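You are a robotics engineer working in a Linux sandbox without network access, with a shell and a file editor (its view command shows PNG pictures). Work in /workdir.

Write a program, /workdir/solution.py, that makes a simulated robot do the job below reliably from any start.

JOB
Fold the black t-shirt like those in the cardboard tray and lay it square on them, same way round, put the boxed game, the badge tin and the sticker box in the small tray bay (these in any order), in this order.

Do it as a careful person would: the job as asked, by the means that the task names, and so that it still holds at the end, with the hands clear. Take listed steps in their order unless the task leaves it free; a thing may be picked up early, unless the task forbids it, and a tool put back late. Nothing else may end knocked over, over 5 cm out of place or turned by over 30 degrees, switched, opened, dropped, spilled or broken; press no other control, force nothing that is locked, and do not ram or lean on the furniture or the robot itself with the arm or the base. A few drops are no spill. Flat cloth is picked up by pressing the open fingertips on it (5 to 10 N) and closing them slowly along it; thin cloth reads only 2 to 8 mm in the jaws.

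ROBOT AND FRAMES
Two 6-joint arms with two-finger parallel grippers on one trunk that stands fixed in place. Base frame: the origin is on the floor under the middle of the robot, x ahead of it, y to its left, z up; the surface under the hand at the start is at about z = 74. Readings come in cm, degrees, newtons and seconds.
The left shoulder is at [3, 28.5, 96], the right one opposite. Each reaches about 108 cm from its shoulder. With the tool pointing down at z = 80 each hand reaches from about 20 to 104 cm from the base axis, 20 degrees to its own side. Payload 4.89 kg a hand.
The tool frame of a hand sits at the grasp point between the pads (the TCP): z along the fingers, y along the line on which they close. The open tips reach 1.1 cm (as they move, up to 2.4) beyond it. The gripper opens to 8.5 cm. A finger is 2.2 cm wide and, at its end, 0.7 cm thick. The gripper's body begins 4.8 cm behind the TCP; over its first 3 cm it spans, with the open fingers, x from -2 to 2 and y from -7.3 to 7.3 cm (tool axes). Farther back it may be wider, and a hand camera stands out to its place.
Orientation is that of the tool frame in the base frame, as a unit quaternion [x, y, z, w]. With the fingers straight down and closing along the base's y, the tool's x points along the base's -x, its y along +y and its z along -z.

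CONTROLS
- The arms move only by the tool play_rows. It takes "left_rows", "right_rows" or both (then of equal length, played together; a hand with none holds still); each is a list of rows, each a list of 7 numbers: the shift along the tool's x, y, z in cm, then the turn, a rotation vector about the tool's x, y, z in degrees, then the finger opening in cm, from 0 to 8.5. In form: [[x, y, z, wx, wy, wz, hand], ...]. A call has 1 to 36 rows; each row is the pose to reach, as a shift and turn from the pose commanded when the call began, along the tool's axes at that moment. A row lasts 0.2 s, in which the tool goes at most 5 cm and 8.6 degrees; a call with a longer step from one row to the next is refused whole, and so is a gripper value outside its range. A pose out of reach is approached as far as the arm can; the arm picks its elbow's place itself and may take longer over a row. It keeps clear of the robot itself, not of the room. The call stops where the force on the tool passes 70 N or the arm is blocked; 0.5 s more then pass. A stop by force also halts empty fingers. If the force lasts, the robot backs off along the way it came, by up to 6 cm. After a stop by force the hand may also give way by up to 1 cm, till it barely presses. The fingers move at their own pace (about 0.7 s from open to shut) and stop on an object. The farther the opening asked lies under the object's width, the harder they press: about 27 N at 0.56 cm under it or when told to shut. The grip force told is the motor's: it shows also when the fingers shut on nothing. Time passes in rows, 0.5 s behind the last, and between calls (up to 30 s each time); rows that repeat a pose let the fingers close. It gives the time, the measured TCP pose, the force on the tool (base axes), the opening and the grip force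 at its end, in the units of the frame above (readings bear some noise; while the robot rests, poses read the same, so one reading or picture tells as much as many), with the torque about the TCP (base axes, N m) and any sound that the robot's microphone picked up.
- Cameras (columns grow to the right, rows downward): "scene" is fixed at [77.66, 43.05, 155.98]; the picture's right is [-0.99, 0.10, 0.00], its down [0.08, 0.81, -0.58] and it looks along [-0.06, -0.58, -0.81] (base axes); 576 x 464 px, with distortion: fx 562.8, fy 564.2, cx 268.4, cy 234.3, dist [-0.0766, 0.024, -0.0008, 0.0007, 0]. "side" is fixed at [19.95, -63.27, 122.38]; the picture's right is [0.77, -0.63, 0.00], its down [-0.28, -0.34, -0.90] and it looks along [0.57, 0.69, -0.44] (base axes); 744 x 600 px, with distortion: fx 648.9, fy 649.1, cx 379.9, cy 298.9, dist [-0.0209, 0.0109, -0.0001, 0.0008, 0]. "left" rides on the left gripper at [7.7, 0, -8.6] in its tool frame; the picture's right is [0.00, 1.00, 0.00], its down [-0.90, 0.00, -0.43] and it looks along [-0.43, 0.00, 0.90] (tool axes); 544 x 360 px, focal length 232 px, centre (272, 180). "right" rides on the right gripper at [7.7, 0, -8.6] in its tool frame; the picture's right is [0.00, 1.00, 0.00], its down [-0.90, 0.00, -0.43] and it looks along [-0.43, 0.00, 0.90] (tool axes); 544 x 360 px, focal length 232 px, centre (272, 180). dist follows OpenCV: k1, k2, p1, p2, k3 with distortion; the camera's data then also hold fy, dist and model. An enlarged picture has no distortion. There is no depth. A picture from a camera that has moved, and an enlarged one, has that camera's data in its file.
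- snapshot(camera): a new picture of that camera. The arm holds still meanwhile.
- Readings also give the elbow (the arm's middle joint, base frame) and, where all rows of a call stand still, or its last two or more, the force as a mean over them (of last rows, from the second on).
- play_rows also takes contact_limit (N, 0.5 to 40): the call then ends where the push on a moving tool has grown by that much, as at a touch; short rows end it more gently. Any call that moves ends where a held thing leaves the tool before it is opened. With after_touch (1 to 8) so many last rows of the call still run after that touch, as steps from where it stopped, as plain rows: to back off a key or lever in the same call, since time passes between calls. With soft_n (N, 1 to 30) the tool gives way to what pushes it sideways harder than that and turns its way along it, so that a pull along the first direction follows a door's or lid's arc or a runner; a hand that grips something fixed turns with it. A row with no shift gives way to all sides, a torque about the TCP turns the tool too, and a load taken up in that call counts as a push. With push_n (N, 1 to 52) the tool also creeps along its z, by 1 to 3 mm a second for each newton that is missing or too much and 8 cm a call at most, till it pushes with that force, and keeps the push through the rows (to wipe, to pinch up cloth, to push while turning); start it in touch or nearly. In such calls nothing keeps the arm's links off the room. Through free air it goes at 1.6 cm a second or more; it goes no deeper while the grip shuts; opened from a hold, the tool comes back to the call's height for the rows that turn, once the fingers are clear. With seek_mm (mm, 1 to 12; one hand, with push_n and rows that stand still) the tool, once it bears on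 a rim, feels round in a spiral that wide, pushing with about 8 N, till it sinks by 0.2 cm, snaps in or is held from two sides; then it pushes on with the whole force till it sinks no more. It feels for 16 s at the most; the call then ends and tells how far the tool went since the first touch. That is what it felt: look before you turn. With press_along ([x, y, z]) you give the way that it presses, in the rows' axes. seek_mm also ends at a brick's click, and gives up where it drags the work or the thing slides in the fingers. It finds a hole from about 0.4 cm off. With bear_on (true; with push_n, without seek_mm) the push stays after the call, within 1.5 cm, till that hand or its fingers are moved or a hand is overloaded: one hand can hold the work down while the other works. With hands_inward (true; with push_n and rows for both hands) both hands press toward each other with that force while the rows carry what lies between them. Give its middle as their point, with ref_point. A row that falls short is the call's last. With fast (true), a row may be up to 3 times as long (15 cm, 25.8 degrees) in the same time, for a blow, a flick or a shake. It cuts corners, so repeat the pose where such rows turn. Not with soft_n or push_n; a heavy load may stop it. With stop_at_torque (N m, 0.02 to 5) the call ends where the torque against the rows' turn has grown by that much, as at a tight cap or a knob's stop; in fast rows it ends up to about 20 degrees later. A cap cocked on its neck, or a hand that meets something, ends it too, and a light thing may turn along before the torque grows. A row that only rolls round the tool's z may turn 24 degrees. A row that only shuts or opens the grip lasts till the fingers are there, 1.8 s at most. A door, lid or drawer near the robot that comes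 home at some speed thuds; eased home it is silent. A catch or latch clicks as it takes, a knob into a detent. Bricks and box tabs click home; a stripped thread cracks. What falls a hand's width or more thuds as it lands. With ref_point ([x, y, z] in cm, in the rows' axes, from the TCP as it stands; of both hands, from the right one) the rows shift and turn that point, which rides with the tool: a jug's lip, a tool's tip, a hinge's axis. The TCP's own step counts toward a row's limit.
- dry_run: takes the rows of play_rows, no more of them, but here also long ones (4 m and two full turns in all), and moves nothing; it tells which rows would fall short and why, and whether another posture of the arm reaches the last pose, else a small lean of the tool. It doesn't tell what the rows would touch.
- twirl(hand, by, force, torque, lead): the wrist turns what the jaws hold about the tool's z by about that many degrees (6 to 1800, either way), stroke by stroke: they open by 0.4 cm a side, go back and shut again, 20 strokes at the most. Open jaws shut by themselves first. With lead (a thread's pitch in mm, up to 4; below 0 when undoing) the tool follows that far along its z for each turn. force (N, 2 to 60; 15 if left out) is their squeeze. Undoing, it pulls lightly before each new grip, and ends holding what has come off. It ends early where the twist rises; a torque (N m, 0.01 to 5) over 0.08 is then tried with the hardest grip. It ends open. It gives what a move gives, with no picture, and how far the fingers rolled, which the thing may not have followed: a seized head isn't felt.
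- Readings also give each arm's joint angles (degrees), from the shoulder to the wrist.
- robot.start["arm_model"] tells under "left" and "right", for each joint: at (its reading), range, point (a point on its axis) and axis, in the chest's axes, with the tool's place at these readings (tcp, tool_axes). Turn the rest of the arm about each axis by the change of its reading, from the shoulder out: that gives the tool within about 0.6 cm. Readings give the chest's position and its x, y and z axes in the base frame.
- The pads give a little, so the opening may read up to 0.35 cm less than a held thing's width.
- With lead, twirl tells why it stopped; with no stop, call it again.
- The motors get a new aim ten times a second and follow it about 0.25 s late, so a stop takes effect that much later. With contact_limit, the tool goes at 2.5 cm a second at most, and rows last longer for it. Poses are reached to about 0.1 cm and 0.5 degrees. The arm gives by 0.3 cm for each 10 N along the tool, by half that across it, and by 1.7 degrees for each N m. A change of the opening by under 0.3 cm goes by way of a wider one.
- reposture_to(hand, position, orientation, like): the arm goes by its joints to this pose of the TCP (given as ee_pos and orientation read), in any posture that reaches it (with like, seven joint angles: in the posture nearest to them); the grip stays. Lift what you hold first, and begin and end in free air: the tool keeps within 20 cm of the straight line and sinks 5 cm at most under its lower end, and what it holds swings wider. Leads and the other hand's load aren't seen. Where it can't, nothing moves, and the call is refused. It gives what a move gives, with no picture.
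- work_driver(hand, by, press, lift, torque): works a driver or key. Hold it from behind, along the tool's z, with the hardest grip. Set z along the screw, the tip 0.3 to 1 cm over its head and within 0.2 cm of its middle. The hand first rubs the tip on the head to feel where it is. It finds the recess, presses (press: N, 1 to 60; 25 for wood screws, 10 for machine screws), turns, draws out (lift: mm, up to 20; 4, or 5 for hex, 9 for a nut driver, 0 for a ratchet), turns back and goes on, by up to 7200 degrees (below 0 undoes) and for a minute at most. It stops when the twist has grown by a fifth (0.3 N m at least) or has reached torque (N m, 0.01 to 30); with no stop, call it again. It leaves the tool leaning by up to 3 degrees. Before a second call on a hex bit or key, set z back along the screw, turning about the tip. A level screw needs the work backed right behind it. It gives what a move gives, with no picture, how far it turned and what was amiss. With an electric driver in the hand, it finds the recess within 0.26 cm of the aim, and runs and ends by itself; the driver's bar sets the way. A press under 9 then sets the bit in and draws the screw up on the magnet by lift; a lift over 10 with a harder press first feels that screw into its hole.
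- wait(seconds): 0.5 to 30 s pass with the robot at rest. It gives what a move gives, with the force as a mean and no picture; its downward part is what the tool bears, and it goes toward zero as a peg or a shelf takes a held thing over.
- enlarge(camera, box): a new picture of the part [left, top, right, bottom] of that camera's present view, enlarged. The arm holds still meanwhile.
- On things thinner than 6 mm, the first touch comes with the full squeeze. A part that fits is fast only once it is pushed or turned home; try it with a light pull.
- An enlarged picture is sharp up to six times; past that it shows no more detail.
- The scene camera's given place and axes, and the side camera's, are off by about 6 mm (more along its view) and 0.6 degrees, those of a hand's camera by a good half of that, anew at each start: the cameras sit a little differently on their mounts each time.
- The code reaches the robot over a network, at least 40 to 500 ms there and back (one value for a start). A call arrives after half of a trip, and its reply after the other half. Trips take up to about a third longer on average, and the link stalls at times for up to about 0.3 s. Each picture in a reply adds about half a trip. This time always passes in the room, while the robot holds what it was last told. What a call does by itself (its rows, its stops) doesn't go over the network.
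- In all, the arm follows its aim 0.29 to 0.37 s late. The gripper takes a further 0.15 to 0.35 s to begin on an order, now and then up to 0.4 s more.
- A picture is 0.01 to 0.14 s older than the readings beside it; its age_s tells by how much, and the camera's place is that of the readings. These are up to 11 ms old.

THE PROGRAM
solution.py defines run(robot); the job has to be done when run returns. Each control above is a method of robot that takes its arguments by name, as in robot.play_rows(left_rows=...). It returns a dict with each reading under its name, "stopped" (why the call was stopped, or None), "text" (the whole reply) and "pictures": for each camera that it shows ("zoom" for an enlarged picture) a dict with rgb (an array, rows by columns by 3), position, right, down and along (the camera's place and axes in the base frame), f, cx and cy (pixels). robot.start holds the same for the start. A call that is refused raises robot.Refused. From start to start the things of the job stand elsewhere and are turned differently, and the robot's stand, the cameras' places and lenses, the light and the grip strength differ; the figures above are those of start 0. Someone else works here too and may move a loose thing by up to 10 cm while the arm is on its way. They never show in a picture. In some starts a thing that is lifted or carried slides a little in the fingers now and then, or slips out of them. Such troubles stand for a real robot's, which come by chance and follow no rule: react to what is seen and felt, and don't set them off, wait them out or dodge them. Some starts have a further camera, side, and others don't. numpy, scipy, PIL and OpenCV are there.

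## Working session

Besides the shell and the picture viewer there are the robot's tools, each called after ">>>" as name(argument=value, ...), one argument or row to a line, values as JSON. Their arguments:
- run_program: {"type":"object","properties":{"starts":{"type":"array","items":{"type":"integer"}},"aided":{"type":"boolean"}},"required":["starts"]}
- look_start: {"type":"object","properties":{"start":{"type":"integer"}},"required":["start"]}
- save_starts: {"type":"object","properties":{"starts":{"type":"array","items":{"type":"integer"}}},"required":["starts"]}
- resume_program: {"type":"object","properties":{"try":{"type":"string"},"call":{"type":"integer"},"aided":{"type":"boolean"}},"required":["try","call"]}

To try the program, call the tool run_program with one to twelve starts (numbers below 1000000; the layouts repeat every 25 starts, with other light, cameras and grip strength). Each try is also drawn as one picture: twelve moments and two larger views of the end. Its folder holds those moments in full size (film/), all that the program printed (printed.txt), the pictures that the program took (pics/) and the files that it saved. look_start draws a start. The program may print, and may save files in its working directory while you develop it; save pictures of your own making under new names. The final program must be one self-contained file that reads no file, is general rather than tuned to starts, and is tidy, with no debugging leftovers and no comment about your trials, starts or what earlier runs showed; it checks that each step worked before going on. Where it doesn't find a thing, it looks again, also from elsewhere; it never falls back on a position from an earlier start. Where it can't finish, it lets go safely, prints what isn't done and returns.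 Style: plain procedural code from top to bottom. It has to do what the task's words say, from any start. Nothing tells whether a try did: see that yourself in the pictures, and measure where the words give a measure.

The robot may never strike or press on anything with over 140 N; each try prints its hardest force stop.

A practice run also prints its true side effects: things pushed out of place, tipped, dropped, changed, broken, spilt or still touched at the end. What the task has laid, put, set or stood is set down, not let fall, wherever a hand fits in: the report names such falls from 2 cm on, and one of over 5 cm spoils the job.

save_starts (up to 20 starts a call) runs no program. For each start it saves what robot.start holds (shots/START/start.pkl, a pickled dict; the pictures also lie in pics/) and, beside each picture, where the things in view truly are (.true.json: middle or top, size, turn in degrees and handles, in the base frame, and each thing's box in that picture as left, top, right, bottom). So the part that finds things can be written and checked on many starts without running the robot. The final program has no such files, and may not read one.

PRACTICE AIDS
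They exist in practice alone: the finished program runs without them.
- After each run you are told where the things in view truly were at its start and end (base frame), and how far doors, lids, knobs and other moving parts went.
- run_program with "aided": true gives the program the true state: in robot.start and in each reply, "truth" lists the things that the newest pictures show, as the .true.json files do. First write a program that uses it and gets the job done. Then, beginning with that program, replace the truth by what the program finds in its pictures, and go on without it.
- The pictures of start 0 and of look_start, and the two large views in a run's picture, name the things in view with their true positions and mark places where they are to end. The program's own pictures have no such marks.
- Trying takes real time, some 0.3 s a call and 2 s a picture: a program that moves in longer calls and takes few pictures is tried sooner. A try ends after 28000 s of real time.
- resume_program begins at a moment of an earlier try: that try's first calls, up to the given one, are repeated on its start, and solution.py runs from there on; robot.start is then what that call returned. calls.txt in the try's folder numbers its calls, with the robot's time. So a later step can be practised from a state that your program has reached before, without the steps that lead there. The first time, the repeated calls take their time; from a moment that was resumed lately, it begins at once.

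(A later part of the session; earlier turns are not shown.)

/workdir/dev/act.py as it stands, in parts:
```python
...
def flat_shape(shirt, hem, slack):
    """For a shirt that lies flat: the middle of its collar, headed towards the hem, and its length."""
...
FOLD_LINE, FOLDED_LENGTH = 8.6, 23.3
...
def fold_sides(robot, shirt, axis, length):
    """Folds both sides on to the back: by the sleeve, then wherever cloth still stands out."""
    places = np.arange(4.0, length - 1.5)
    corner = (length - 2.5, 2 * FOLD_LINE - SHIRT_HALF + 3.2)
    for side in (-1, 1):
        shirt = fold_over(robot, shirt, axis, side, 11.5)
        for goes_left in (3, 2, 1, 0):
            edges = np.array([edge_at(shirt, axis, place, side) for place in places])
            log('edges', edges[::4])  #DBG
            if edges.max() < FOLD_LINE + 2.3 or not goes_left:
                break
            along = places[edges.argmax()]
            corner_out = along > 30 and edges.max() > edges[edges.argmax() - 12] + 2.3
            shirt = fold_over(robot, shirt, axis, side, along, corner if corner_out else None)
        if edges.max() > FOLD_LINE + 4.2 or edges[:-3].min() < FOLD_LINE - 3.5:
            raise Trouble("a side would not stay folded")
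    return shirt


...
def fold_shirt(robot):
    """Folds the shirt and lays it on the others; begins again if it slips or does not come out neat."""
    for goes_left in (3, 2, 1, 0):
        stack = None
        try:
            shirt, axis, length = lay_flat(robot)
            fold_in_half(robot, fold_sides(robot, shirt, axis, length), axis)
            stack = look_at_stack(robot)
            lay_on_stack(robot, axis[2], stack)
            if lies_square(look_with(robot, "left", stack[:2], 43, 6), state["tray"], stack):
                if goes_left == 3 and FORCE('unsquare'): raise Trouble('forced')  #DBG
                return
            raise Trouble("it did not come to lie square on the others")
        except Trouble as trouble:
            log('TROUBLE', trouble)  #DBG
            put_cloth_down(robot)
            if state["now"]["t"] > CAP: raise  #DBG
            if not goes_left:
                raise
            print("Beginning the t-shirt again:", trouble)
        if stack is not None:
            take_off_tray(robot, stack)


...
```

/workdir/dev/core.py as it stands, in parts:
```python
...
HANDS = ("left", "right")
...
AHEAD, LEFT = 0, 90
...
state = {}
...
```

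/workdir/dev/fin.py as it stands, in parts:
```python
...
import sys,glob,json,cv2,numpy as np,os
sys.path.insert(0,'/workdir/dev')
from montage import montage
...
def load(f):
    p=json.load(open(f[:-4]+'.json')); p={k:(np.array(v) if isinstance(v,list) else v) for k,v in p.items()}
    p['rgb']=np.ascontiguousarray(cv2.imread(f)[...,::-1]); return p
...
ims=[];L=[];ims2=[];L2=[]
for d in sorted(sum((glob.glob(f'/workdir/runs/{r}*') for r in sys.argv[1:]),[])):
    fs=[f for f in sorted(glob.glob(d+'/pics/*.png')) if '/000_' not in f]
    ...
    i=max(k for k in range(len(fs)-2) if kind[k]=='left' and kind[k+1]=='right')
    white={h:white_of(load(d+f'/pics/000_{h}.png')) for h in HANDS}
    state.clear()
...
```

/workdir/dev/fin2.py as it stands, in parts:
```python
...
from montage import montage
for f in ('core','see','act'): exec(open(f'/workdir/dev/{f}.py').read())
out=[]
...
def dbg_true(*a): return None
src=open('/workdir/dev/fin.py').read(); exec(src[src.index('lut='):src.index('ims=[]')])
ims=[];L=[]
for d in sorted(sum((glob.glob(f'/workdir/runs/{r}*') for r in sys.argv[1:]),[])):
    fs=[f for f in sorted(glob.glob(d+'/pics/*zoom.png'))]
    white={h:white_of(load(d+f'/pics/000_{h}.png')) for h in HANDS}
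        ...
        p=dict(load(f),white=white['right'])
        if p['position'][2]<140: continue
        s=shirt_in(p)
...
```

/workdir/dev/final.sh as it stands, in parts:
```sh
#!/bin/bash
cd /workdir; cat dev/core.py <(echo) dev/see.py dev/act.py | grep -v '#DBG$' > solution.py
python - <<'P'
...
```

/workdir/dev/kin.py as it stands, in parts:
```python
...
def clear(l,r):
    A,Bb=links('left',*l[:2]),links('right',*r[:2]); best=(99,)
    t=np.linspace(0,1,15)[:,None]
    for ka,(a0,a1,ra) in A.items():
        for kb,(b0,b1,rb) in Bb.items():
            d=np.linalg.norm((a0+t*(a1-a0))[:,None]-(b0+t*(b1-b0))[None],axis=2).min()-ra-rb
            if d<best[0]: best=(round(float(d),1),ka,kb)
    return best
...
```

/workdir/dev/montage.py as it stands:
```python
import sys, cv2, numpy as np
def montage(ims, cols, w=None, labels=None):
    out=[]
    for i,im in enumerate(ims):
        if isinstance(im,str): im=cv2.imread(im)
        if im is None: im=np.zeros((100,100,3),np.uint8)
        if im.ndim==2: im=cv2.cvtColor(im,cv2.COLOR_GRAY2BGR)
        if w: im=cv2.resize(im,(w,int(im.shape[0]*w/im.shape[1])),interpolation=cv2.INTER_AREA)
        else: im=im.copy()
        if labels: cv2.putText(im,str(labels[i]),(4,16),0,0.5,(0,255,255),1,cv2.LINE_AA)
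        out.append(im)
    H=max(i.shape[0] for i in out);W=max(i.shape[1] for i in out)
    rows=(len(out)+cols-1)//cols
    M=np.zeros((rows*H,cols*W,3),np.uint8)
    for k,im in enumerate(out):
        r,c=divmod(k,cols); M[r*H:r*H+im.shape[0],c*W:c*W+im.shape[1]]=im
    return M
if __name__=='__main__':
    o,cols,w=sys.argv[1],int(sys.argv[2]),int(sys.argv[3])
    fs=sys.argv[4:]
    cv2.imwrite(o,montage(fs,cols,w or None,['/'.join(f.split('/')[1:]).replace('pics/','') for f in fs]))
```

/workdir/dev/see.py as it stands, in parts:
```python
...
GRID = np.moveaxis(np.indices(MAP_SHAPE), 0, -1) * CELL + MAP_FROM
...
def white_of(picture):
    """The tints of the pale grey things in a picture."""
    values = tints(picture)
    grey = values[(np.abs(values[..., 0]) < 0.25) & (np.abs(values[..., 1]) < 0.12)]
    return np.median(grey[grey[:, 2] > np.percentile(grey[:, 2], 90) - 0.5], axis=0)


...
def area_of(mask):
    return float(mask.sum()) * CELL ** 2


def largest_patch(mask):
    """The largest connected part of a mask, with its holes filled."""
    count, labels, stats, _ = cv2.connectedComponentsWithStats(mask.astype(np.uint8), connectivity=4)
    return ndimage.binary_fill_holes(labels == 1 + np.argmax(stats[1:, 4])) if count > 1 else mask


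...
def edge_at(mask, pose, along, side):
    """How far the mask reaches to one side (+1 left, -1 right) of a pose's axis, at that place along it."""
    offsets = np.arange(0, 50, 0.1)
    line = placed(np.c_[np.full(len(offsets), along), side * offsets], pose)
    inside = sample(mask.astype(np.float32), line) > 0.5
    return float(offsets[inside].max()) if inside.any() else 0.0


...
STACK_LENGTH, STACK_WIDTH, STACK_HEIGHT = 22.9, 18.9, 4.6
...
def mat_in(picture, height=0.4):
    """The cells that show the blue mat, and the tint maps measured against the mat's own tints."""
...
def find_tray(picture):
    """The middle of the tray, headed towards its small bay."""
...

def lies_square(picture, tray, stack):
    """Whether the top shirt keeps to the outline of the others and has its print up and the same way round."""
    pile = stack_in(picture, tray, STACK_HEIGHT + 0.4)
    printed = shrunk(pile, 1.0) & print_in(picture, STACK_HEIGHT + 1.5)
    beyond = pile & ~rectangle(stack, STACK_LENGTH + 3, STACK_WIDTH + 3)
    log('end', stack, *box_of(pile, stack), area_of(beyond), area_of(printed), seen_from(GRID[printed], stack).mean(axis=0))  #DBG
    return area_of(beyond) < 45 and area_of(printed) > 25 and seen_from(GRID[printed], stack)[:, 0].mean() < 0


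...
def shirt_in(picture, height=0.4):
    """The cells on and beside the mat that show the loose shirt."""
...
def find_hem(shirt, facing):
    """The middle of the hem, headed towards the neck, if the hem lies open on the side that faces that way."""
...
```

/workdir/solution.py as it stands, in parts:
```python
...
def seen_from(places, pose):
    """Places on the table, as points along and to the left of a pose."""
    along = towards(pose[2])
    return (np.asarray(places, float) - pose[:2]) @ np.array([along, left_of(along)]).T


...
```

View /workdir/view/a.png

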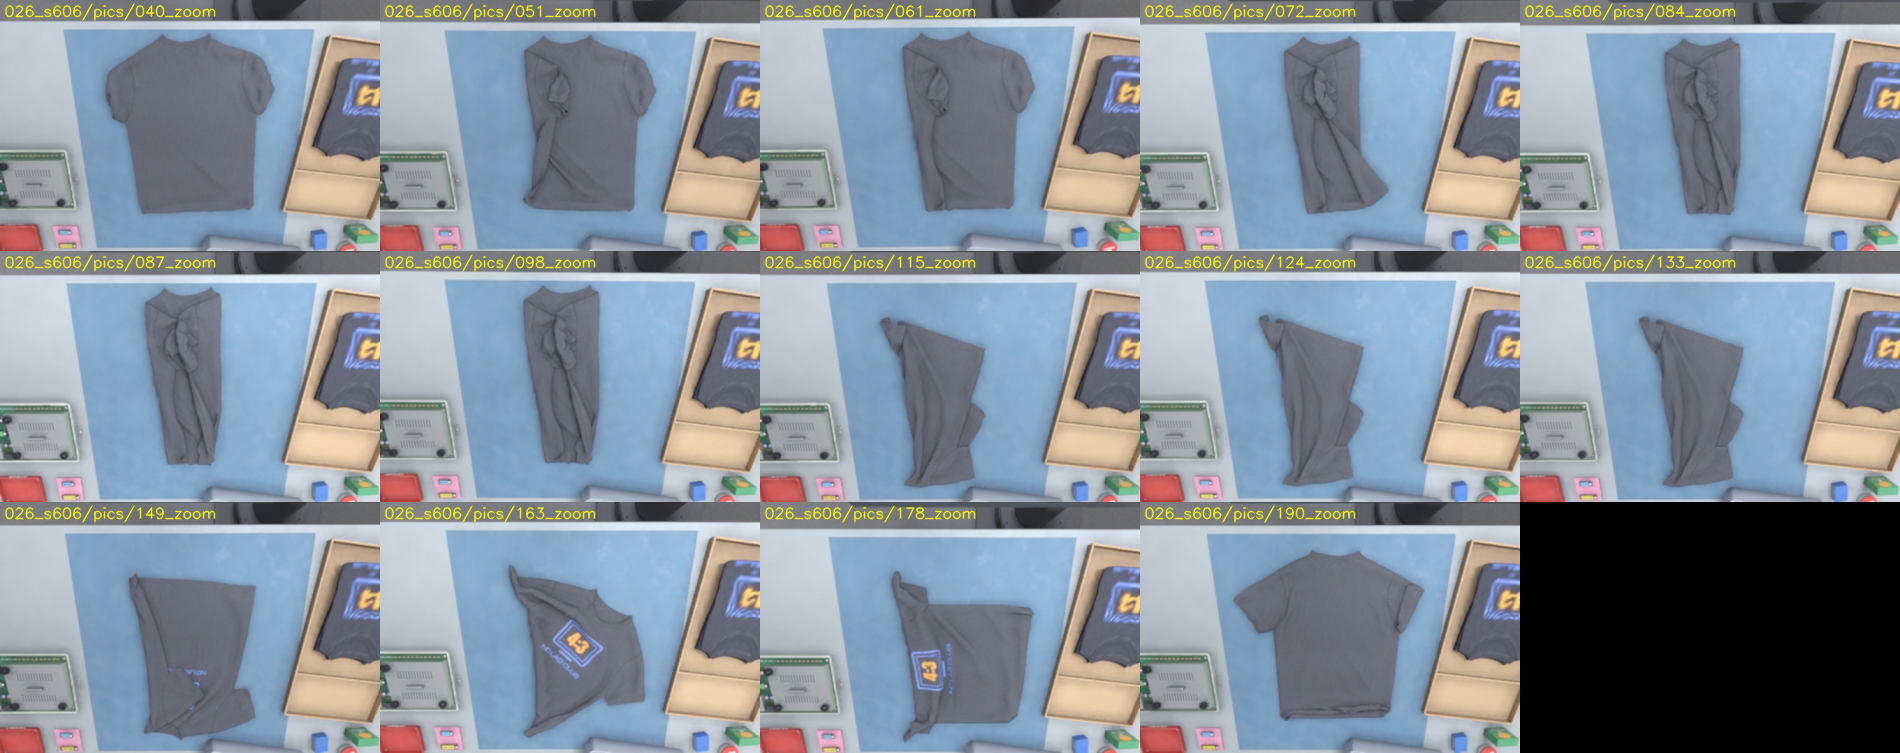

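```bash
cd /workdir && cat > dev/fin3.py <<'E'
import sys,glob,json,cv2,numpy as np,os,re
sys.path.insert(0,'/workdir/dev')
for f in ('core','see','act'): exec(open(f'/workdir/dev/{f}.py').read())
out=[]
def log(*a): out.append(a)
def dbg_true(*a): return None
src=open('/workdir/dev/fin.py').read(); exec(src[src.index('lut='):src.index('ims=[]')])
np.set_printoptions(linewidth=250,precision=1)
for d in sorted(sum((glob.glob(f'/workdir/runs/{r}*') for r in sys.argv[1:]),[])):
    fs=[f for f in sorted(glob.glob(d+'/pics/*zoom.png'))]
    white={h:white_of(load(d+f'/pics/000_{h}.png')) for h in HANDS}
    state.clear(); state['tray']=find_tray(dict(load(fs[1]),white=white['left']))
    if state['tray'] is None: del state['tray']; state['tray']=find_tray(dict(load(fs[2]),white=white['left']))
    mp=dict(load(fs[0]),white=white['right']); state['mat']=np.percentile(GRID[largest_patch(mat_in(mp)[0])],[0.4,99.6],axis=0)
    ax=None
    for f in fs[2:]:
        p=dict(load(f),white=white['right'])
        if p['position'][2]<140: continue
        s=shirt_in(p)
        if s is None: continue
        if area_of(s)>1230:
            hem=find_hem(s,AHEAD)
            sh=hem is not None and flat_shape(s,hem,0)
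            if sh: ax,ln=sh; n=0
        elif ax is not None and 520<area_of(s)<900 and n<3:
            n+=1
            print(d[-3:],f[-12:-9],'%.0f'%area_of(s),*[np.array([edge_at(s,ax,a,sd) for a in np.arange(4.0,ln-1.5)])[[0,4,8,16,24,28,32,-4,-2,-1]] for sd in (-1,1)])
E
python dev/fin3.py 026
```

```text
601 075 711 [8.3 8.3 8.5 8.2 8.1 7.8 7.4 7.2 7.2 7.2] [ 7.6  7.6  7.6  7.2  7.6 10.4 13.3 13.9 11.9 10.7]
601 085 641 [8.3 8.3 8.5 8.4 8.1 7.8 7.5 7.2 7.2 7.2] [7.6 7.6 7.4 7.5 7.1 6.6 6.2 6.  6.  6. ]
604 072 793 [ 8.2  8.6  8.5  8.1  9.2  9.8 10.   9.7  9.2  3.1] [ 9.  10.3  9.4  9.6 10.7 12.6 14.4 15.2 15.8 12.4]
604 083 739 [ 8.2  8.6  8.5  8.1  9.2  9.8 10.   9.7  9.2  3.1] [ 9.  10.3  9.4  9.8 10.  10.   9.7  9.   9.   5.8]
606 072 734 [9.7 9.9 9.9 9.6 8.6 8.7 8.7 8.6 8.5 8.6] [ 7.5  7.2  7.   6.9  7.8 10.6 13.6 13.6 11.4 10. ]
606 084 658 [ 9.7  9.9 10.   9.6  8.6  8.7  8.7  8.6  8.5  8.6] [7.5 7.2 7.  6.9 6.8 6.  5.2 4.8 4.4 4.4]
606 087 658 [ 9.7  9.9 10.   9.6  8.6  8.7  8.7  8.6  8.5  8.6] [7.5 7.2 7.  6.9 6.8 6.  5.2 4.8 4.4 4.4]
606 219 703 [9.4 9.2 9.  8.8 7.9 7.7 8.  7.3 6.  5.5] [ 8.5  8.2  8.4  8.1  7.8 10.5 12.4 12.2 10.4 10.1]
606 229 642 [9.2 9.2 9.  8.8 7.9 7.7 8.2 7.6 6.1 5.6] [8.8 8.5 8.2 7.6 7.  6.2 5.9 5.7 5.4 5.1]
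606 237 634 [9.2 9.2 9.  8.8 7.9 7.4 7.7 7.7 5.8 5.4] [8.8 8.5 8.2 7.6 7.3 6.2 5.9 5.9 5.4 5.1]
608 074 723 [7.9 8.  8.1 8.1 7.8 7.5 6.8 7.2 7.2 7.4] [ 9.8  9.2  9.1  8.6  8.1  8.  10.1 11.9 10.3  9.5]
608 086 686 [7.9 8.  8.1 8.1 7.8 7.6 7.  7.2 7.2 7.4] [9.5 9.4 9.1 8.8 8.1 7.6 6.8 6.4 6.2 6.3]
609 070 706 [9.2 9.3 9.1 8.7 8.3 8.1 8.  7.1 7.  6.9] [8.  8.4 8.3 8.2 8.1 8.  8.  7.8 7.9 8. ]
610 071 752 [ 9.2 10.2 10.1  9.9  9.4  8.8  8.   7.6  7.3  7.2] [ 8.4  8.2  7.8  7.7  7.3  7.3 10.1 11.   9.7  9.1]
610 083 722 [ 9.5 10.2 10.1  9.9  9.5  8.8  8.   7.8  7.3  7.2] [8.2 8.2 7.8 7.7 7.5 7.5 7.1 6.9 6.8 6.9]
611 073 703 [8.4 8.5 8.3 7.8 7.3 7.1 6.7 6.6 7.6 7.9] [9.5 9.2 9.1 8.8 8.4 8.5 8.4 8.1 8.  8. ]
614 074 701 [8.4 8.6 8.3 8.1 7.1 6.5 6.  6.3 6.  5.6] [9.3 9.  9.1 9.1 9.1 9.1 8.9 8.9 8.6 8.6]
617 075 785 [8.9 9.2 9.2 9.4 9.4 9.4 9.3 9.3 9.1 9. ] [ 7.5  7.8  7.5  7.5  8.3 10.3 13.  14.7 12.6 10.7]
617 085 740 [8.9 9.2 9.2 9.4 9.4 9.4 9.3 9.3 9.1 9. ] [7.5 7.8 7.5 7.8 8.3 8.6 8.3 8.4 8.5 8.5]
620 070 740 [9.3 9.  8.8 8.8 8.9 8.9 9.4 9.2 9.2 6.5] [ 9.1  9.   8.6  8.3  8.   8.2  8.6 10.1 10.6  9.8]
622 074 705 [8.  8.3 8.2 7.8 7.5 6.8 5.8 5.4 5.2 5. ] [8.8 9.3 9.5 9.7 9.7 9.6 9.3 9.3 9.2 9.2]
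623 071 738 [9.  8.4 8.6 8.5 8.1 7.8 7.5 7.5 7.6 7.7] [ 9.5  8.8  8.9  8.7  8.4  8.4 10.5 12.7 11.2  9.9]
623 081 716 [9.  8.7 8.7 8.5 8.1 8.1 7.5 7.6 7.6 7.9] [9.5 8.8 8.9 8.7 8.6 8.7 8.5 8.2 7.4 7.1]
```

```bash
cd /workdir && cp solution.py dev/solution_026.py && python - <<'E'
import re
def sub(f,a,b):
    s=open(f).read(); assert s.count(a)==1,(a,s.count(a)); open(f,'w').write(s.replace(a,b))
sub('dev/see.py','def lies_square(picture, tray, stack):','def lies_square(picture, tray, stack, slack):')
sub('dev/see.py','''    return area_of(beyond) < 45 and area_of(printed) > 25 and seen_from(GRID[printed], stack)[:, 0].mean() < 0
''','''    neat = area_of(pile) < (1.13 + 0.05 * slack) * STACK_LENGTH * STACK_WIDTH and area_of(beyond) < 30 + 7 * slack
    return neat and area_of(printed) > 25 and seen_from(GRID[printed], stack)[:, 0].mean() < 0
''')
sub('dev/act.py','state["tray"], stack):\n                if goes_left','state["tray"], stack, 3 - goes_left):\n                if goes_left')
sub('dev/act.py','edges[:-3].min() < FOLD_LINE - 3.5','edges[:-3].min() < FOLD_LINE - 4.8')
E
dev/final.sh; diff dev/solution_026.py solution.py
```

```text
1327 lines; long: [] dbg: [] 3 blanks: 0
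unused top: ['run']
fold_shirt unused set() missing {'trouble'} shadows set()
run unused set() missing {'trouble'} shadows set()
470c470
< def lies_square(picture, tray, stack):
---
> def lies_square(picture, tray, stack, slack):
475c475,476
<     return area_of(beyond) < 45 and area_of(printed) > 25 and seen_from(GRID[printed], stack)[:, 0].mean() < 0
---
>     neat = area_of(pile) < (1.13 + 0.05 * slack) * STACK_LENGTH * STACK_WIDTH and area_of(beyond) < 30 + 7 * slack
>     return neat and area_of(printed) > 25 and seen_from(GRID[printed], stack)[:, 0].mean() < 0
989c990
<         if edges.max() > FOLD_LINE + 4.2 or edges[:-3].min() < FOLD_LINE - 3.5:
---
>         if edges.max() > FOLD_LINE + 4.2 or edges[:-3].min() < FOLD_LINE - 4.8:
1093c1094
<             if lies_square(look_with(robot, "left", stack[:2], 43, 6), state["tray"], stack):
---
>             if lies_square(look_with(robot, "left", stack[:2], 43, 6), state["tray"], stack, 3 - goes_left):
```

>>> run_program(
  starts=[700,702,703,704,705,707,712,713,715,716,721,724],
)

```text
start 700: the program ran to its end; ended at 312 s after 141 calls; force stops 0; side effects: none; picture: runs/027_start700/film.png
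truly, at the start (base frame, cm): black t-shirt middle [48.8, -30.5, 77.2], its own corners (two of the hem, then the upper outer ends) [[40.9, -31.0, 74.1], [48.1, -30.1, 74.1], [53.8, -40.4, 74.1], [43.3, -22.9, 74.1]], the middle of its top edge [57.2, -32.7, 74.5], 20% lying open; boxed game middle [85.4, 2.4, 77.7], turned 88.0 degrees; small tray bay top [65.3, -0.1, 74.4], turned -88.0 degrees; badge tin middle [78.1, 2.7, 75.3], turned 51.0 degrees; sticker box middle [77.3, 14.5, 75.5], turned 102.0 degrees; air blower middle [45.0, 24.5, 79.1], turned -90.0 degrees; care caddy middle [62.6, 32.0, 75.5], turned -90.0 degrees; contact fluid bottle middle [45.0, 32.0, 77.5], turned -90.0 degrees; swab tube middle [38.0, 24.5, 77.8], turned -90.0 degrees; screen spray bottle middle [45.0, 39.5, 79.0], turned -90.0 degrees; stall tray middle [50.3, -0.6, 75.4], turned -88.0 degrees; folded black t-shirt middle [44.0, -1.3, 77.5], turned -87.0 degrees; contact eraser middle [38.0, 32.0, 76.3], turned -90.0 degrees; folded black t-shirt middle [45.1, -0.7, 75.4], turned -89.0 degrees; green nozzle cap middle [34.7, 28.3, 74.9], turned 90.0 degrees; key brush middle [38.0, 39.5, 77.8], turned -90.0 degrees
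truly, at the end (base frame, cm): black t-shirt middle [44.0, -1.1, 79.9], its own corners (two of the hem, then the upper outer ends) [[50.1, 8.1, 79.0], [50.5, -4.5, 79.1], [47.6, -3.0, 80.9], [48.7, -2.5, 79.2]], the middle of its top edge [55.7, -0.7, 77.7], 28% lying open; boxed game middle [65.9, -7.4, 78.1], turned 3.0 degrees; small tray bay top [65.2, -0.1, 74.4], turned -88.0 degrees; badge tin middle [65.9, -1.4, 75.7], turned -16.0 degrees; sticker box middle [65.4, 7.8, 75.9], turned -87.0 degrees; stall tray middle [50.3, -0.6, 75.4], turned -88.0 degrees; folded black t-shirt middle [44.0, -1.3, 77.5], turned -87.0 degrees; folded black t-shirt middle [45.1, -0.7, 75.4], turned -89.0 degrees

start 702: the program ran to its end; ended at 326 s after 144 calls; force stops 0; side effects: none; picture: runs/027_start702/film.png
truly, at the start (base frame, cm): black t-shirt middle [43.2, -32.4, 77.2], its own corners (two of the hem, then the upper outer ends) [[51.1, -31.9, 74.1], [43.9, -32.9, 74.1], [38.3, -22.6, 74.1], [48.7, -40.1, 74.1]], the middle of its top edge [34.8, -30.3, 74.5], 20% lying open; boxed game middle [71.5, -13.6, 77.7], turned -75.0 degrees; small tray bay top [60.4, 5.3, 74.4], turned -85.0 degrees; badge tin middle [75.5, 7.6, 75.3], turned -64.0 degrees; sticker box middle [75.9, -0.4, 75.5], turned 46.0 degrees; air blower middle [40.0, 24.5, 79.1], turned -90.0 degrees; care caddy middle [57.6, 32.0, 75.5], turned -90.0 degrees; folded black t-shirt middle [39.2, 3.1, 77.5], turned -84.0 degrees; stall tray middle [45.5, 4.1, 75.4], turned -85.0 degrees; contact fluid bottle middle [40.0, 32.0, 77.5], turned -90.0 degrees; swab tube middle [33.0, 24.5, 77.8], turned -90.0 degrees; folded black t-shirt middle [40.4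, 3.9, 75.4], turned -87.0 degrees; grey washing tub middle [92.5, -17.9, 78.2], turned -90.0 degrees; screen spray bottle middle [40.0, 39.5, 79.0], turned -90.0 degrees; contact eraser middle [33.0, 32.0, 76.3], turned -90.0 degrees; green nozzle cap middle [29.7, 28.3, 74.9], turned 90.0 degrees
truly, at the end (base frame, cm): black t-shirt middle [37.2, 2.6, 80.0], its own corners (two of the hem, then the upper outer ends) [[48.3, 8.1, 78.7], [47.0, -2.7, 80.3], [39.6, 2.3, 80.1], [40.0, -1.3, 80.0]], the middle of its top edge [47.6, 3.4, 79.0], 26% lying open; boxed game middle [61.1, -2.0, 78.1], turned 4.0 degrees; small tray bay top [60.4, 5.3, 74.4], turned -85.0 degrees; badge tin middle [60.2, 7.5, 75.7], turned -129.0 degrees; sticker box middle [59.7, 13.6, 75.9], turned 2.0 degrees; stall tray middle [45.5, 4.0, 75.4], turned -85.0 degrees; folded black t-shirt middle [39.2, 3.1, 77.5], turned -84.0 degrees; folded black t-shirt middle [40.4, 3.9, 75.4], turned -87.0 degrees; care kit leaflet middle [93.9, 22.0, 87.3], turned -90.0 degrees

start 703: the program ran to its end; ended at 345 s after 156 calls; force stops 0; side effects: none; picture: runs/027_start703/film.png
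truly, at the start (base frame, cm): black t-shirt middle [43.2, -27.4, 77.2], its own corners (two of the hem, then the upper outer ends) [[51.1, -26.9, 74.1], [43.9, -27.9, 74.1], [38.3, -17.6, 74.1], [48.7, -35.1, 74.1]], the middle of its top edge [34.8, -25.3, 74.5], 20% lying open; boxed game middle [76.5, 11.8, 77.7], turned 97.0 degrees; small tray bay top [59.6, 4.7, 74.4], turned -92.0 degrees; badge tin middle [74.7, 2.6, 75.3], turned 59.0 degrees; sticker box middle [72.6, -7.6, 75.5], turned 125.0 degrees; care caddy middle [57.6, 37.0, 75.5], turned -90.0 degrees; care kit leaflet middle [93.9, 27.0, 87.3], turned -90.0 degrees; folded black t-shirt middle [38.3, 5.1, 77.5], turned -91.0 degrees; stall tray middle [44.6, 5.3, 75.4], turned -92.0 degrees; air blower middle [40.0, 29.5, 79.1], turned -90.0 degrees; folded black t-shirt middle [39.3, 5.3, 75.4], turned -94.0 degrees; contact fluid bottle middle [40.0, 37.0, 77.5], turned -90.0 degrees; screen spray bottle middle [40.0, 44.5, 79.0], turned -90.0 degrees; swab tube middle [33.0, 29.5, 77.8], turned -90.0 degrees
truly, at the end (base frame, cm): black t-shirt middle [38.3, 4.8, 80.0], its own corners (two of the hem, then the upper outer ends) [[43.8, 12.0, 79.4], [42.6, -2.0, 79.8], [43.9, 6.6, 79.3], [43.9, 1.9, 79.0]], the middle of its top edge [51.0, 4.6, 76.9], 30% lying open; boxed game middle [59.9, 11.7, 78.1], turned 1.0 degrees; small tray bay top [59.6, 4.7, 74.4], turned -92.0 degrees; badge tin middle [59.5, 2.0, 75.7], turned 49.0 degrees; sticker box middle [59.0, -3.7, 75.9], turned 178.0 degrees; stall tray middle [44.6, 5.3, 75.4], turned -92.0 degrees; folded black t-shirt middle [38.3, 5.1, 77.5], turned -91.0 degrees; folded black t-shirt middle [39.3, 5.3, 75.4], turned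 -94.0 degrees

start 704: the program ran to its end; ended at 459 s after 191 calls; force stops 0; side effects: none; picture: runs/027_start704/film.png
truly, at the start (base frame, cm): black t-shirt middle [53.8, -15.6, 77.2], its own corners (two of the hem, then the upper outer ends) [[45.9, -16.1, 74.1], [53.1, -15.1, 74.1], [58.7, -25.4, 74.1], [48.3, -7.9, 74.1]], the middle of its top edge [62.2, -17.7, 74.5], 20% lying open; boxed game middle [87.3, 2.8, 77.7], turned -90.0 degrees; small tray bay top [74.4, 20.6, 74.4], turned -87.0 degrees; badge tin middle [86.3, 29.7, 75.3], turned 148.0 degrees; sticker box middle [77.9, -1.4, 75.5], turned -21.0 degrees; stall tray middle [59.4, 19.9, 75.4], turned -87.0 degrees; folded black t-shirt middle [53.1, 19.1, 77.5], turned -86.0 degrees; care caddy middle [67.6, 47.0, 75.5], turned -90.0 degrees; folded black t-shirt middle [54.4, 19.8, 75.4], turned -89.0 degrees; air blower middle [50.0, 39.5, 79.1], turned -90.0 degrees; contact fluid bottle middle [50.0, 47.0, 77.5], turned -90.0 degrees; swab tube middle [43.0, 39.5, 77.8], turned -90.0 degrees; screen spray bottle middle [50.0, 54.5, 79.0], turned -90.0 degrees; contact eraser middle [43.0, 47.0, 76.3], turned -90.0 degrees; care kit leaflet middle [103.9, 37.0, 87.3], turned -90.0 degrees; green nozzle cap middle [39.7, 43.3, 74.9], turned 90.0 degrees
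truly, at the end (base frame, cm): black t-shirt middle [53.8, 19.4, 80.1], its own corners (two of the hem, then the upper outer ends) [[61.3, 25.5, 79.1], [62.1, 13.6, 79.2], [59.4, 17.9, 80.0], [58.6, 22.0, 79.3]], the middle of its top edge [63.9, 20.9, 78.7], 27% lying open; boxed game middle [75.2, 13.1, 78.1], turned 4.0 degrees; small tray bay top [74.4, 20.6, 74.4], turned -87.0 degrees; badge tin middle [74.8, 19.1, 75.7], turned 61.0 degrees; sticker box middle [74.4, 28.6, 75.9], turned -88.0 degrees; care kit leaflet middle [103.9, 37.0, 87.3], turned -90.0 degrees; stall tray middle [59.4, 19.9, 75.4], turned -87.0 degrees; folded black t-shirt middle [53.1, 19.1, 77.5], turned -86.0 degrees; folded black t-shirt middle [54.3, 19.8, 75.4], turned -89.0 degrees

start 705: the program ran to its end; ended at 341 s after 131 calls; force stops 0; side effects: none; picture: runs/027_start705/film.png
truly, at the start (base frame, cm): black t-shirt middle [43.8, -25.6, 77.2], its own corners (two of the hem, then the upper outer ends) [[35.9, -26.1, 74.1], [43.1, -25.1, 74.1], [48.7, -35.4, 74.1], [38.3, -17.9, 74.1]], the middle of its top edge [52.2, -27.7, 74.5], 20% lying open; boxed game middle [73.5, 0.6, 77.7], turned 176.0 degrees; small tray bay top [59.1, 11.2, 74.4], turned -88.0 degrees; badge tin middle [71.0, 15.6, 75.3], turned -82.0 degrees; sticker box middle [71.9, -7.2, 75.5], turned 143.0 degrees; care caddy middle [57.6, 37.0, 75.5], turned -90.0 degrees; air blower middle [40.0, 29.5, 79.1], turned -90.0 degrees; stall tray middle [44.1, 10.7, 75.4], turned -88.0 degrees; folded black t-shirt middle [37.8, 10.1, 77.5], turned -87.0 degrees; contact fluid bottle middle [40.0, 37.0, 77.5], turned -90.0 degrees; folded black t-shirt middle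 [39.0, 10.6, 75.4], turned -90.0 degrees; swab tube middle [33.0, 29.5, 77.8], turned -90.0 degrees; screen spray bottle middle [40.0, 44.5, 79.0], turned -90.0 degrees; contact eraser middle [33.0, 37.0, 76.3], turned -90.0 degrees; care kit leaflet middle [93.9, 27.0, 87.3], turned -90.0 degrees
truly, at the end (base frame, cm): black t-shirt middle [35.9, 10.5, 80.0], its own corners (two of the hem, then the upper outer ends) [[41.3, 16.1, 79.7], [42.4, 2.6, 79.3], [40.5, 6.1, 80.6], [38.3, 14.9, 79.5]], the middle of its top edge [47.3, 13.0, 78.7], 31% lying open; boxed game middle [59.3, 4.3, 78.1], turned 92.0 degrees; small tray bay top [59.1, 11.2, 74.4], turned -88.0 degrees; badge tin middle [59.3, 12.5, 75.7], turned -150.0 degrees; sticker box middle [59.0, 19.2, 75.9], turned 92.0 degrees; stall tray middle [44.1, 10.7, 75.4], turned -88.0 degrees; folded black t-shirt middle [37.8, 10.1, 77.5], turned -87.0 degrees; folded black t-shirt middle [38.9, 10.6, 75.4], turned -90.0 degrees; care kit leaflet middle [93.9, 27.0, 87.3], turned -90.0 degrees; care caddy middle [57.6, 37.0, 75.5], turned -90.0 degrees; air blower middle [40.0, 29.5, 79.1], turned -90.0 degrees

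start 707: the program ran to its end; ended at 336 s after 153 calls; force stops 0; side effects: none; picture: runs/027_start707/film.png
truly, at the start (base frame, cm): black t-shirt middle [48.2, -37.4, 77.2], its own corners (two of the hem, then the upper outer ends) [[56.1, -36.9, 74.1], [48.9, -37.9, 74.1], [43.3, -27.6, 74.1], [53.7, -45.1, 74.1]], the middle of its top edge [39.8, -35.3, 74.5], 20% lying open; boxed game middle [84.3, -5.6, 77.7], turned 85.0 degrees; small tray bay top [65.3, -7.1, 74.4], turned -100.0 degrees; badge tin middle [82.4, 12.6, 75.3], turned 168.0 degrees; sticker box middle [78.1, -13.8, 75.5], turned -145.0 degrees; air blower middle [45.0, 19.5, 79.1], turned -90.0 degrees; contact fluid bottle middle [45.0, 27.0, 77.5], turned -90.0 degrees; swab tube middle [38.0, 19.5, 77.8], turned -90.0 degrees; care caddy middle [62.6, 27.0, 75.5], turned -90.0 degrees; screen spray bottle middle [45.0, 34.5, 79.0], turned -90.0 degrees; contact eraser middle [38.0, 27.0, 76.3], turned -90.0 degrees; folded black t-shirt middle [44.3, -3.9, 77.5], turned -99.0 degrees; folded black t-shirt middle [45.3, -4.3, 75.4], turned -101.0 degrees; green nozzle cap middle [34.7, 23.3, 74.9], turned 90.0 degrees; stall tray middle [50.6, -4.5, 75.4], turned -100.0 degrees; key brush middle [38.0, 34.5, 77.8], turned -90.0 degrees
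truly, at the end (base frame, cm): black t-shirt middle [44.3, -3.6, 80.0], its own corners (two of the hem, then the upper outer ends) [[52.6, 3.0, 78.7], [49.9, -10.9, 79.1], [49.3, -4.2, 80.1], [50.5, -7.6, 78.8]], the middle of its top edge [56.3, -6.1, 77.8], 29% lying open; boxed game middle [66.4, 1.4, 78.1], turned 169.0 degrees; small tray bay top [65.3, -7.1, 74.4], turned -100.0 degrees; badge tin middle [65.4, -4.5, 75.7], turned -153.0 degrees; sticker box middle [63.8, -13.6, 75.9], turned -100.0 degrees; air blower middle [45.0, 19.5, 79.1], turned -90.0 degrees; contact fluid bottle middle [45.0, 27.0, 77.5], turned -90.0 degrees; screen spray bottle middle [45.0, 34.5, 79.0], turned -90.0 degrees; swab tube middle [38.0, 19.5, 77.8], turned -90.0 degrees; contact eraser middle [38.0, 27.0, 76.3], turned -90.0 degrees; key brush middle [38.0, 34.5, 77.8], turned -90.0 degrees; care caddy middle [62.6, 27.0, 75.5], turned -90.0 degrees; green nozzle cap middle [34.7, 23.3, 74.9], turned 90.0 degrees; blue cap middle [31.5, 19.5, 75.4], turned 90.0 degrees; purple cap middle [31.5, 27.0, 74.8], turned 90.0 degrees; stall tray middle [50.6, -4.5, 75.4], turned -100.0 degrees

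start 712: the program ran to its end; ended at 315 s after 140 calls; force stops 0; side effects: none; picture: runs/027_start712/film.png
truly, at the start (base frame, cm): black t-shirt middle [53.8, -15.6, 77.2], its own corners (two of the hem, then the upper outer ends) [[45.9, -16.1, 74.1], [53.1, -15.1, 74.1], [58.7, -25.4, 74.1], [48.3, -7.9, 74.1]], the middle of its top edge [62.2, -17.7, 74.5], 20% lying open; boxed game middle [81.2, 15.9, 77.7], turned -64.0 degrees; small tray bay top [70.4, 15.3, 74.4], turned -94.0 degrees; badge tin middle [83.5, 2.2, 75.3], turned 24.0 degrees; sticker box middle [87.3, 26.9, 75.5], turned 45.0 degrees; folded black t-shirt middle [49.2, 16.3, 77.5], turned -93.0 degrees; folded black t-shirt middle [50.2, 16.4, 75.4], turned -95.0 degrees; air blower middle [50.0, 39.5, 79.1], turned -90.0 degrees; stall tray middle [55.5, 16.4, 75.4], turned -94.0 degrees; swab tube middle [43.0, 39.5, 77.8], turned -90.0 degrees; blue cap middle [36.5, 39.5, 75.4], turned 90.0 degrees; contact fluid bottle middle [50.0, 47.0, 77.5], turned -90.0 degrees; green nozzle cap middle [39.7, 43.3, 74.9], turned 90.0 degrees; contact eraser middle [43.0, 47.0, 76.3], turned -90.0 degrees; care caddy middle [67.6, 47.0, 75.5], turned -90.0 degrees; purple cap middle [36.5, 47.0, 74.8], turned 90.0 degrees
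truly, at the end (base frame, cm): black t-shirt middle [48.3, 16.5, 80.0], its own corners (two of the hem, then the upper outer ends) [[56.7, 23.8, 78.7], [57.0, 10.0, 79.0], [51.6, 21.8, 81.1], [49.4, 17.6, 80.1]], the middle of its top edge [59.4, 16.1, 78.7], 27% lying open; boxed game middle [69.3, 7.1, 78.1], turned 178.0 degrees; small tray bay top [70.4, 15.3, 74.4], turned -94.0 degrees; badge tin middle [69.6, 12.6, 75.7], turned -69.0 degrees; sticker box middle [70.3, 22.8, 75.9], turned -94.0 degrees; stall tray middle [55.5, 16.4, 75.4], turned -94.0 degrees; folded black t-shirt middle [49.1, 16.3, 77.5], turned -93.0 degrees; folded black t-shirt middle [50.1, 16.4, 75.4], turned -95.0 degrees

start 713: the program ran to its end; ended at 314 s after 141 calls; force stops 0; side effects: none; picture: runs/027_start713/film.png
truly, at the start (base frame, cm): black t-shirt middle [48.8, -20.6, 77.2], its own corners (two of the hem, then the upper outer ends) [[40.9, -21.1, 74.1], [48.1, -20.1, 74.1], [53.7, -30.4, 74.1], [43.3, -12.9, 74.1]], the middle of its top edge [57.2, -22.7, 74.5], 20% lying open; boxed game middle [76.2, 16.4, 77.7], turned -77.0 degrees; small tray bay top [63.7, 7.0, 74.4], turned -90.0 degrees; badge tin middle [78.0, -0.8, 75.3], turned -33.0 degrees; sticker box middle [82.3, 29.8, 75.5], turned -42.0 degrees; air blower middle [45.0, 34.5, 79.1], turned -90.0 degrees; contact fluid bottle middle [45.0, 42.0, 77.5], turned -90.0 degrees; swab tube middle [38.0, 34.5, 77.8], turned -90.0 degrees; care caddy middle [62.6, 42.0, 75.5], turned -90.0 degrees; screen spray bottle middle [45.0, 49.5, 79.0], turned -90.0 degrees; contact eraser middle [38.0, 42.0, 76.3], turned -90.0 degrees; green nozzle cap middle [34.7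, 38.3, 74.9], turned 90.0 degrees; key brush middle [38.0, 49.5, 77.8], turned -90.0 degrees; folded black t-shirt middle [42.4, 6.5, 77.5], turned -89.0 degrees; blue cap middle [31.5, 34.5, 75.4], turned 90.0 degrees; stall tray middle [48.7, 6.9, 75.4], turned -90.0 degrees
truly, at the end (base frame, cm): black t-shirt middle [41.5, 6.7, 79.9], its own corners (two of the hem, then the upper outer ends) [[47.5, 17.5, 76.6], [48.3, -1.4, 78.9], [47.8, 6.7, 80.8], [44.5, 12.0, 80.1]], the middle of its top edge [53.5, 8.1, 78.7], 32% lying open; boxed game middle [63.4, 13.5, 78.1], turned -179.0 degrees; small tray bay top [63.7, 7.0, 74.4], turned -90.0 degrees; badge tin middle [63.5, 3.8, 75.7], turned 57.0 degrees; sticker box middle [63.4, -2.3, 75.9], turned -90.0 degrees; stall tray middle [48.7, 6.9, 75.4], turned -90.0 degrees; folded black t-shirt middle [42.3, 6.5, 77.5], turned -89.0 degrees; folded black t-shirt middle [43.4, 6.9, 75.4], turned -91.0 degrees

start 715: the program ran to its end; ended at 342 s after 143 calls; force stops 0; side effects: none; picture: runs/027_start715/film.png
truly, at the start (base frame, cm): black t-shirt middle [43.8, -35.5, 77.2], its own corners (two of the hem, then the upper outer ends) [[35.9, -36.0, 74.1], [43.1, -35.1, 74.1], [48.8, -45.4, 74.1], [38.3, -27.9, 74.1]], the middle of its top edge [52.2, -37.7, 74.5], 20% lying open; boxed game middle [77.6, 15.4, 77.7], turned 170.0 degrees; small tray bay top [59.4, -6.2, 74.4], turned -91.0 degrees; badge tin middle [78.5, 3.2, 75.3], turned 44.0 degrees; sticker box middle [73.8, -16.9, 75.5], turned 29.0 degrees; care caddy middle [57.6, 27.0, 75.5], turned -90.0 degrees; air blower middle [40.0, 19.5, 79.1], turned -90.0 degrees; care kit leaflet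 middle [93.9, 17.0, 87.3], turned -90.0 degrees; swab tube middle [33.0, 19.5, 77.8], turned -90.0 degrees; grey washing tub middle [92.0, -22.5, 78.2], turned -90.0 degrees
truly, at the end (base frame, cm): black t-shirt middle [39.6, -6.4, 79.5], its own corners (two of the hem, then the upper outer ends) [[46.1, 5.5, 74.8], [43.8, -16.6, 78.0], [48.4, -9.2, 79.2], [45.6, 0.0, 79.7]], the middle of its top edge [50.4, -6.5, 76.8], 35% lying open; boxed game middle [59.5, 0.7, 78.1], turned 89.0 degrees; small tray bay top [59.4, -6.2, 74.4], turned -91.0 degrees; badge tin middle [59.2, -7.6, 75.7], turned -47.0 degrees; sticker box middle [59.1, -14.5, 75.9], turned 89.0 degrees; air blower middle [40.0, 19.5, 79.1], turned -90.0 degrees; contact fluid bottle middle [40.0, 27.0, 77.5], turned -90.0 degrees; swab tube middle [33.0, 19.5, 77.8], turned -90.0 degrees; screen spray bottle middle [40.0, 34.5, 79.0], turned -90.0 degrees; contact eraser middle [33.0, 27.0, 76.3], turned -90.0 degrees; key brush middle [33.0, 34.5, 77.8], turned -90.0 degrees; care caddy middle [57.6, 27.0, 75.5], turned -90.0 degrees; green nozzle cap middle [29.7, 23.3, 74.9], turned 90.0 degrees; stall tray middle [44.4, -5.9, 75.4], turned -91.0 degrees; blue cap middle [26.5, 19.5, 75.4], turned 90.0 degrees; purple cap middle [26.5, 27.0, 74.8], turned 90.0 degrees

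start 716: the program ran to its end; ended at 318 s after 134 calls; force stops 0; side effects: none; picture: runs/027_start716/film.png
truly, at the start (base frame, cm): black t-shirt middle [48.8, -25.6, 77.2], its own corners (two of the hem, then the upper outer ends) [[40.9, -26.1, 74.1], [48.1, -25.1, 74.1], [53.7, -35.4, 74.1], [43.3, -17.9, 74.1]], the middle of its top edge [57.2, -27.7, 74.5], 20% lying open; boxed game middle [79.4, -0.4, 77.7], turned 44.0 degrees; small tray bay top [66.3, 10.2, 74.4], turned -79.0 degrees; badge tin middle [82.1, 25.2, 75.3], turned 168.0 degrees; sticker box middle [82.1, 12.7, 75.5], turned -162.0 degrees; air blower middle [45.0, 29.5, 79.1], turned -90.0 degrees; care caddy middle [62.6, 37.0, 75.5], turned -90.0 degrees; contact fluid bottle middle [45.0, 37.0, 77.5], turned -90.0 degrees; screen spray bottle middle [45.0, 44.5, 79.0], turned -90.0 degrees; swab tube middle [38.0, 29.5, 77.8], turned -90.0 degrees; contact eraser middle [38.0, 37.0, 76.3], turned -90.0 degrees; key brush middle [38.0, 44.5, 77.8], turned -90.0 degrees; stall tray middle [51.5, 7.4, 75.4], turned -79.0 degrees; folded black t-shirt middle [45.4, 5.7, 77.5], turned -78.0 degrees; blue cap middle [31.5, 29.5, 75.4], turned 90.0 degrees; folded black t-shirt middle [46.5, 7.0, 75.4], turned -81.0 degrees
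truly, at the end (base frame, cm): black t-shirt middle [44.0, 5.5, 79.9], its own corners (two of the hem, then the upper outer ends) [[48.7, 13.0, 80.6], [53.0, 0.8, 79.4], [47.7, 10.0, 80.6], [46.9, 4.3, 80.3]], the middle of its top edge [54.6, 8.1, 78.7], 29% lying open; boxed game middle [67.6, 3.2, 78.1], turned 101.0 degrees; small tray bay top [66.3, 10.2, 74.4], turned -79.0 degrees; badge tin middle [65.8, 11.9, 75.7], turned 90.0 degrees; sticker box middle [64.6, 18.5, 75.9], turned 101.0 degrees; stall tray middle [51.5, 7.4, 75.4], turned -79.0 degrees; folded black t-shirt middle [45.4, 5.7, 77.5], turned -78.0 degrees; care kit leaflet middle [98.9, 27.0, 87.3], turned -90.0 degrees; folded black t-shirt middle [46.5, 7.0, 75.4], turned -81.0 degrees; care caddy middle [62.6, 37.0, 75.5], turned -90.0 degrees

start 721: the program ran to its end; ended at 724 s after 281 calls; force stops 0; side effects: none; picture: runs/027_start721/film.png
truly, at the start (base frame, cm): black t-shirt middle [53.8, -15.5, 77.2], its own corners (two of the hem, then the upper outer ends) [[45.9, -16.0, 74.1], [53.1, -15.1, 74.1], [58.8, -25.4, 74.1], [48.3, -7.9, 74.1]], the middle of its top edge [62.2, -17.7, 74.5], 20% lying open; boxed game middle [87.2, 28.2, 77.7], turned 137.0 degrees; small tray bay top [70.1, 20.8, 74.4], turned -90.0 degrees; badge tin middle [85.9, 15.8, 75.3], turned 73.0 degrees; sticker box middle [76.6, -1.3, 75.5], turned -94.0 degrees; air blower middle [50.0, 39.5, 79.1], turned -90.0 degrees; folded black t-shirt middle [48.8, 20.4, 77.5], turned -89.0 degrees; care caddy middle [67.6, 47.0, 75.5], turned -90.0 degrees; stall tray middle [55.1, 20.9, 75.4], turned -90.0 degrees; contact fluid bottle middle [50.0, 47.0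, 77.5], turned -90.0 degrees; swab tube middle [43.0, 39.5, 77.8], turned -90.0 degrees; folded black t-shirt middle [49.8, 20.8, 75.4], turned -92.0 degrees; screen spray bottle middle [50.0, 54.5, 79.0], turned -90.0 degrees; contact eraser middle [43.0, 47.0, 76.3], turned -90.0 degrees; green nozzle cap middle [39.7, 43.3, 74.9], turned 90.0 degrees; blue cap middle [36.5, 39.5, 75.4], turned 90.0 degrees
truly, at the end (base frame, cm): black t-shirt middle [48.0, 20.5, 79.9], its own corners (two of the hem, then the upper outer ends) [[55.1, 27.0, 78.8], [56.7, 13.3, 79.0], [54.0, 18.9, 79.9], [52.6, 22.1, 79.3]], the middle of its top edge [59.8, 21.6, 78.7], 29% lying open; boxed game middle [70.0, 28.7, 78.1], turned 180.0 degrees; small tray bay top [70.1, 20.8, 74.4], turned -90.0 degrees; badge tin middle [70.0, 19.1, 75.7], turned 3.0 degrees; sticker box middle [70.2, 13.1, 75.9], turned 180.0 degrees; stall tray middle [55.1, 20.9, 75.4], turned -90.0 degrees; folded black t-shirt middle [48.8, 20.4, 77.5], turned -89.0 degrees; folded black t-shirt middle [49.8, 20.8, 75.4], turned -92.0 degrees; care kit leaflet middle [103.9, 37.0, 87.3], turned -90.0 degrees; care caddy middle [67.6, 47.0, 75.5], turned -90.0 degrees
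Beginning the t-shirt again: it did not come to lie square on the others

start 724: the program ran to its end; ended at 331 s after 143 calls; force stops 0; side effects: none; picture: runs/027_start724/film.png
truly, at the start (base frame, cm): black t-shirt middle [48.8, -30.6, 77.2], its own corners (two of the hem, then the upper outer ends) [[40.9, -31.1, 74.1], [48.1, -30.1, 74.1], [53.7, -40.4, 74.1], [43.3, -22.9, 74.1]], the middle of its top edge [57.2, -32.7, 74.5], 20% lying open; boxed game middle [83.6, 16.1, 77.7], turned 72.0 degrees; small tray bay top [65.4, 3.2, 74.4], turned -85.0 degrees; badge tin middle [79.7, 6.8, 75.3], turned -145.0 degrees; sticker box middle [77.2, -2.2, 75.5], turned -70.0 degrees; air blower middle [45.0, 24.5, 79.1], turned -90.0 degrees; contact fluid bottle middle [45.0, 32.0, 77.5], turned -90.0 degrees; swab tube middle [38.0, 24.5, 77.8], turned -90.0 degrees; care caddy middle [62.6, 32.0, 75.5], turned -90.0 degrees; screen spray bottle middle [45.0, 39.5, 79.0], turned -90.0 degrees; contact eraser middle [38.0, 32.0, 76.3], turned -90.0 degrees; green nozzle cap middle [34.7, 28.3, 74.9], turned 90.0 degrees; key brush middle [38.0, 39.5, 77.8], turned -90.0 degrees; folded black t-shirt middle [44.2, 0.7, 77.5], turned -83.0 degrees; blue cap middle [31.5, 24.5, 75.4], turned 90.0 degrees; stall tray middle [50.4, 1.8, 75.4], turned -85.0 degrees
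truly, at the end (base frame, cm): black t-shirt middle [44.0, 0.3, 80.0], its own corners (two of the hem, then the upper outer ends) [[50.7, 8.2, 78.9], [52.9, -4.3, 79.5], [46.6, 5.3, 81.8], [46.4, 1.4, 79.9]], the middle of its top edge [55.3, -0.1, 78.7], 27% lying open; boxed game middle [64.5, 11.2, 78.1], turned 6.0 degrees; small tray bay top [65.4, 3.2, 74.4], turned -85.0 degrees; badge tin middle [65.0, 6.6, 75.7], turned 152.0 degrees; sticker box middle [66.0, -4.6, 75.9], turned 6.0 degrees; stall tray middle [50.4, 1.8, 75.4], turned -85.0 degrees; folded black t-shirt middle [44.2, 0.7, 77.5], turned -83.0 degrees; folded black t-shirt middle [45.4, 1.6, 75.4], turned -86.0 degrees; care kit leaflet middle [98.9, 22.0, 87.3], turned -90.0 degrees
```

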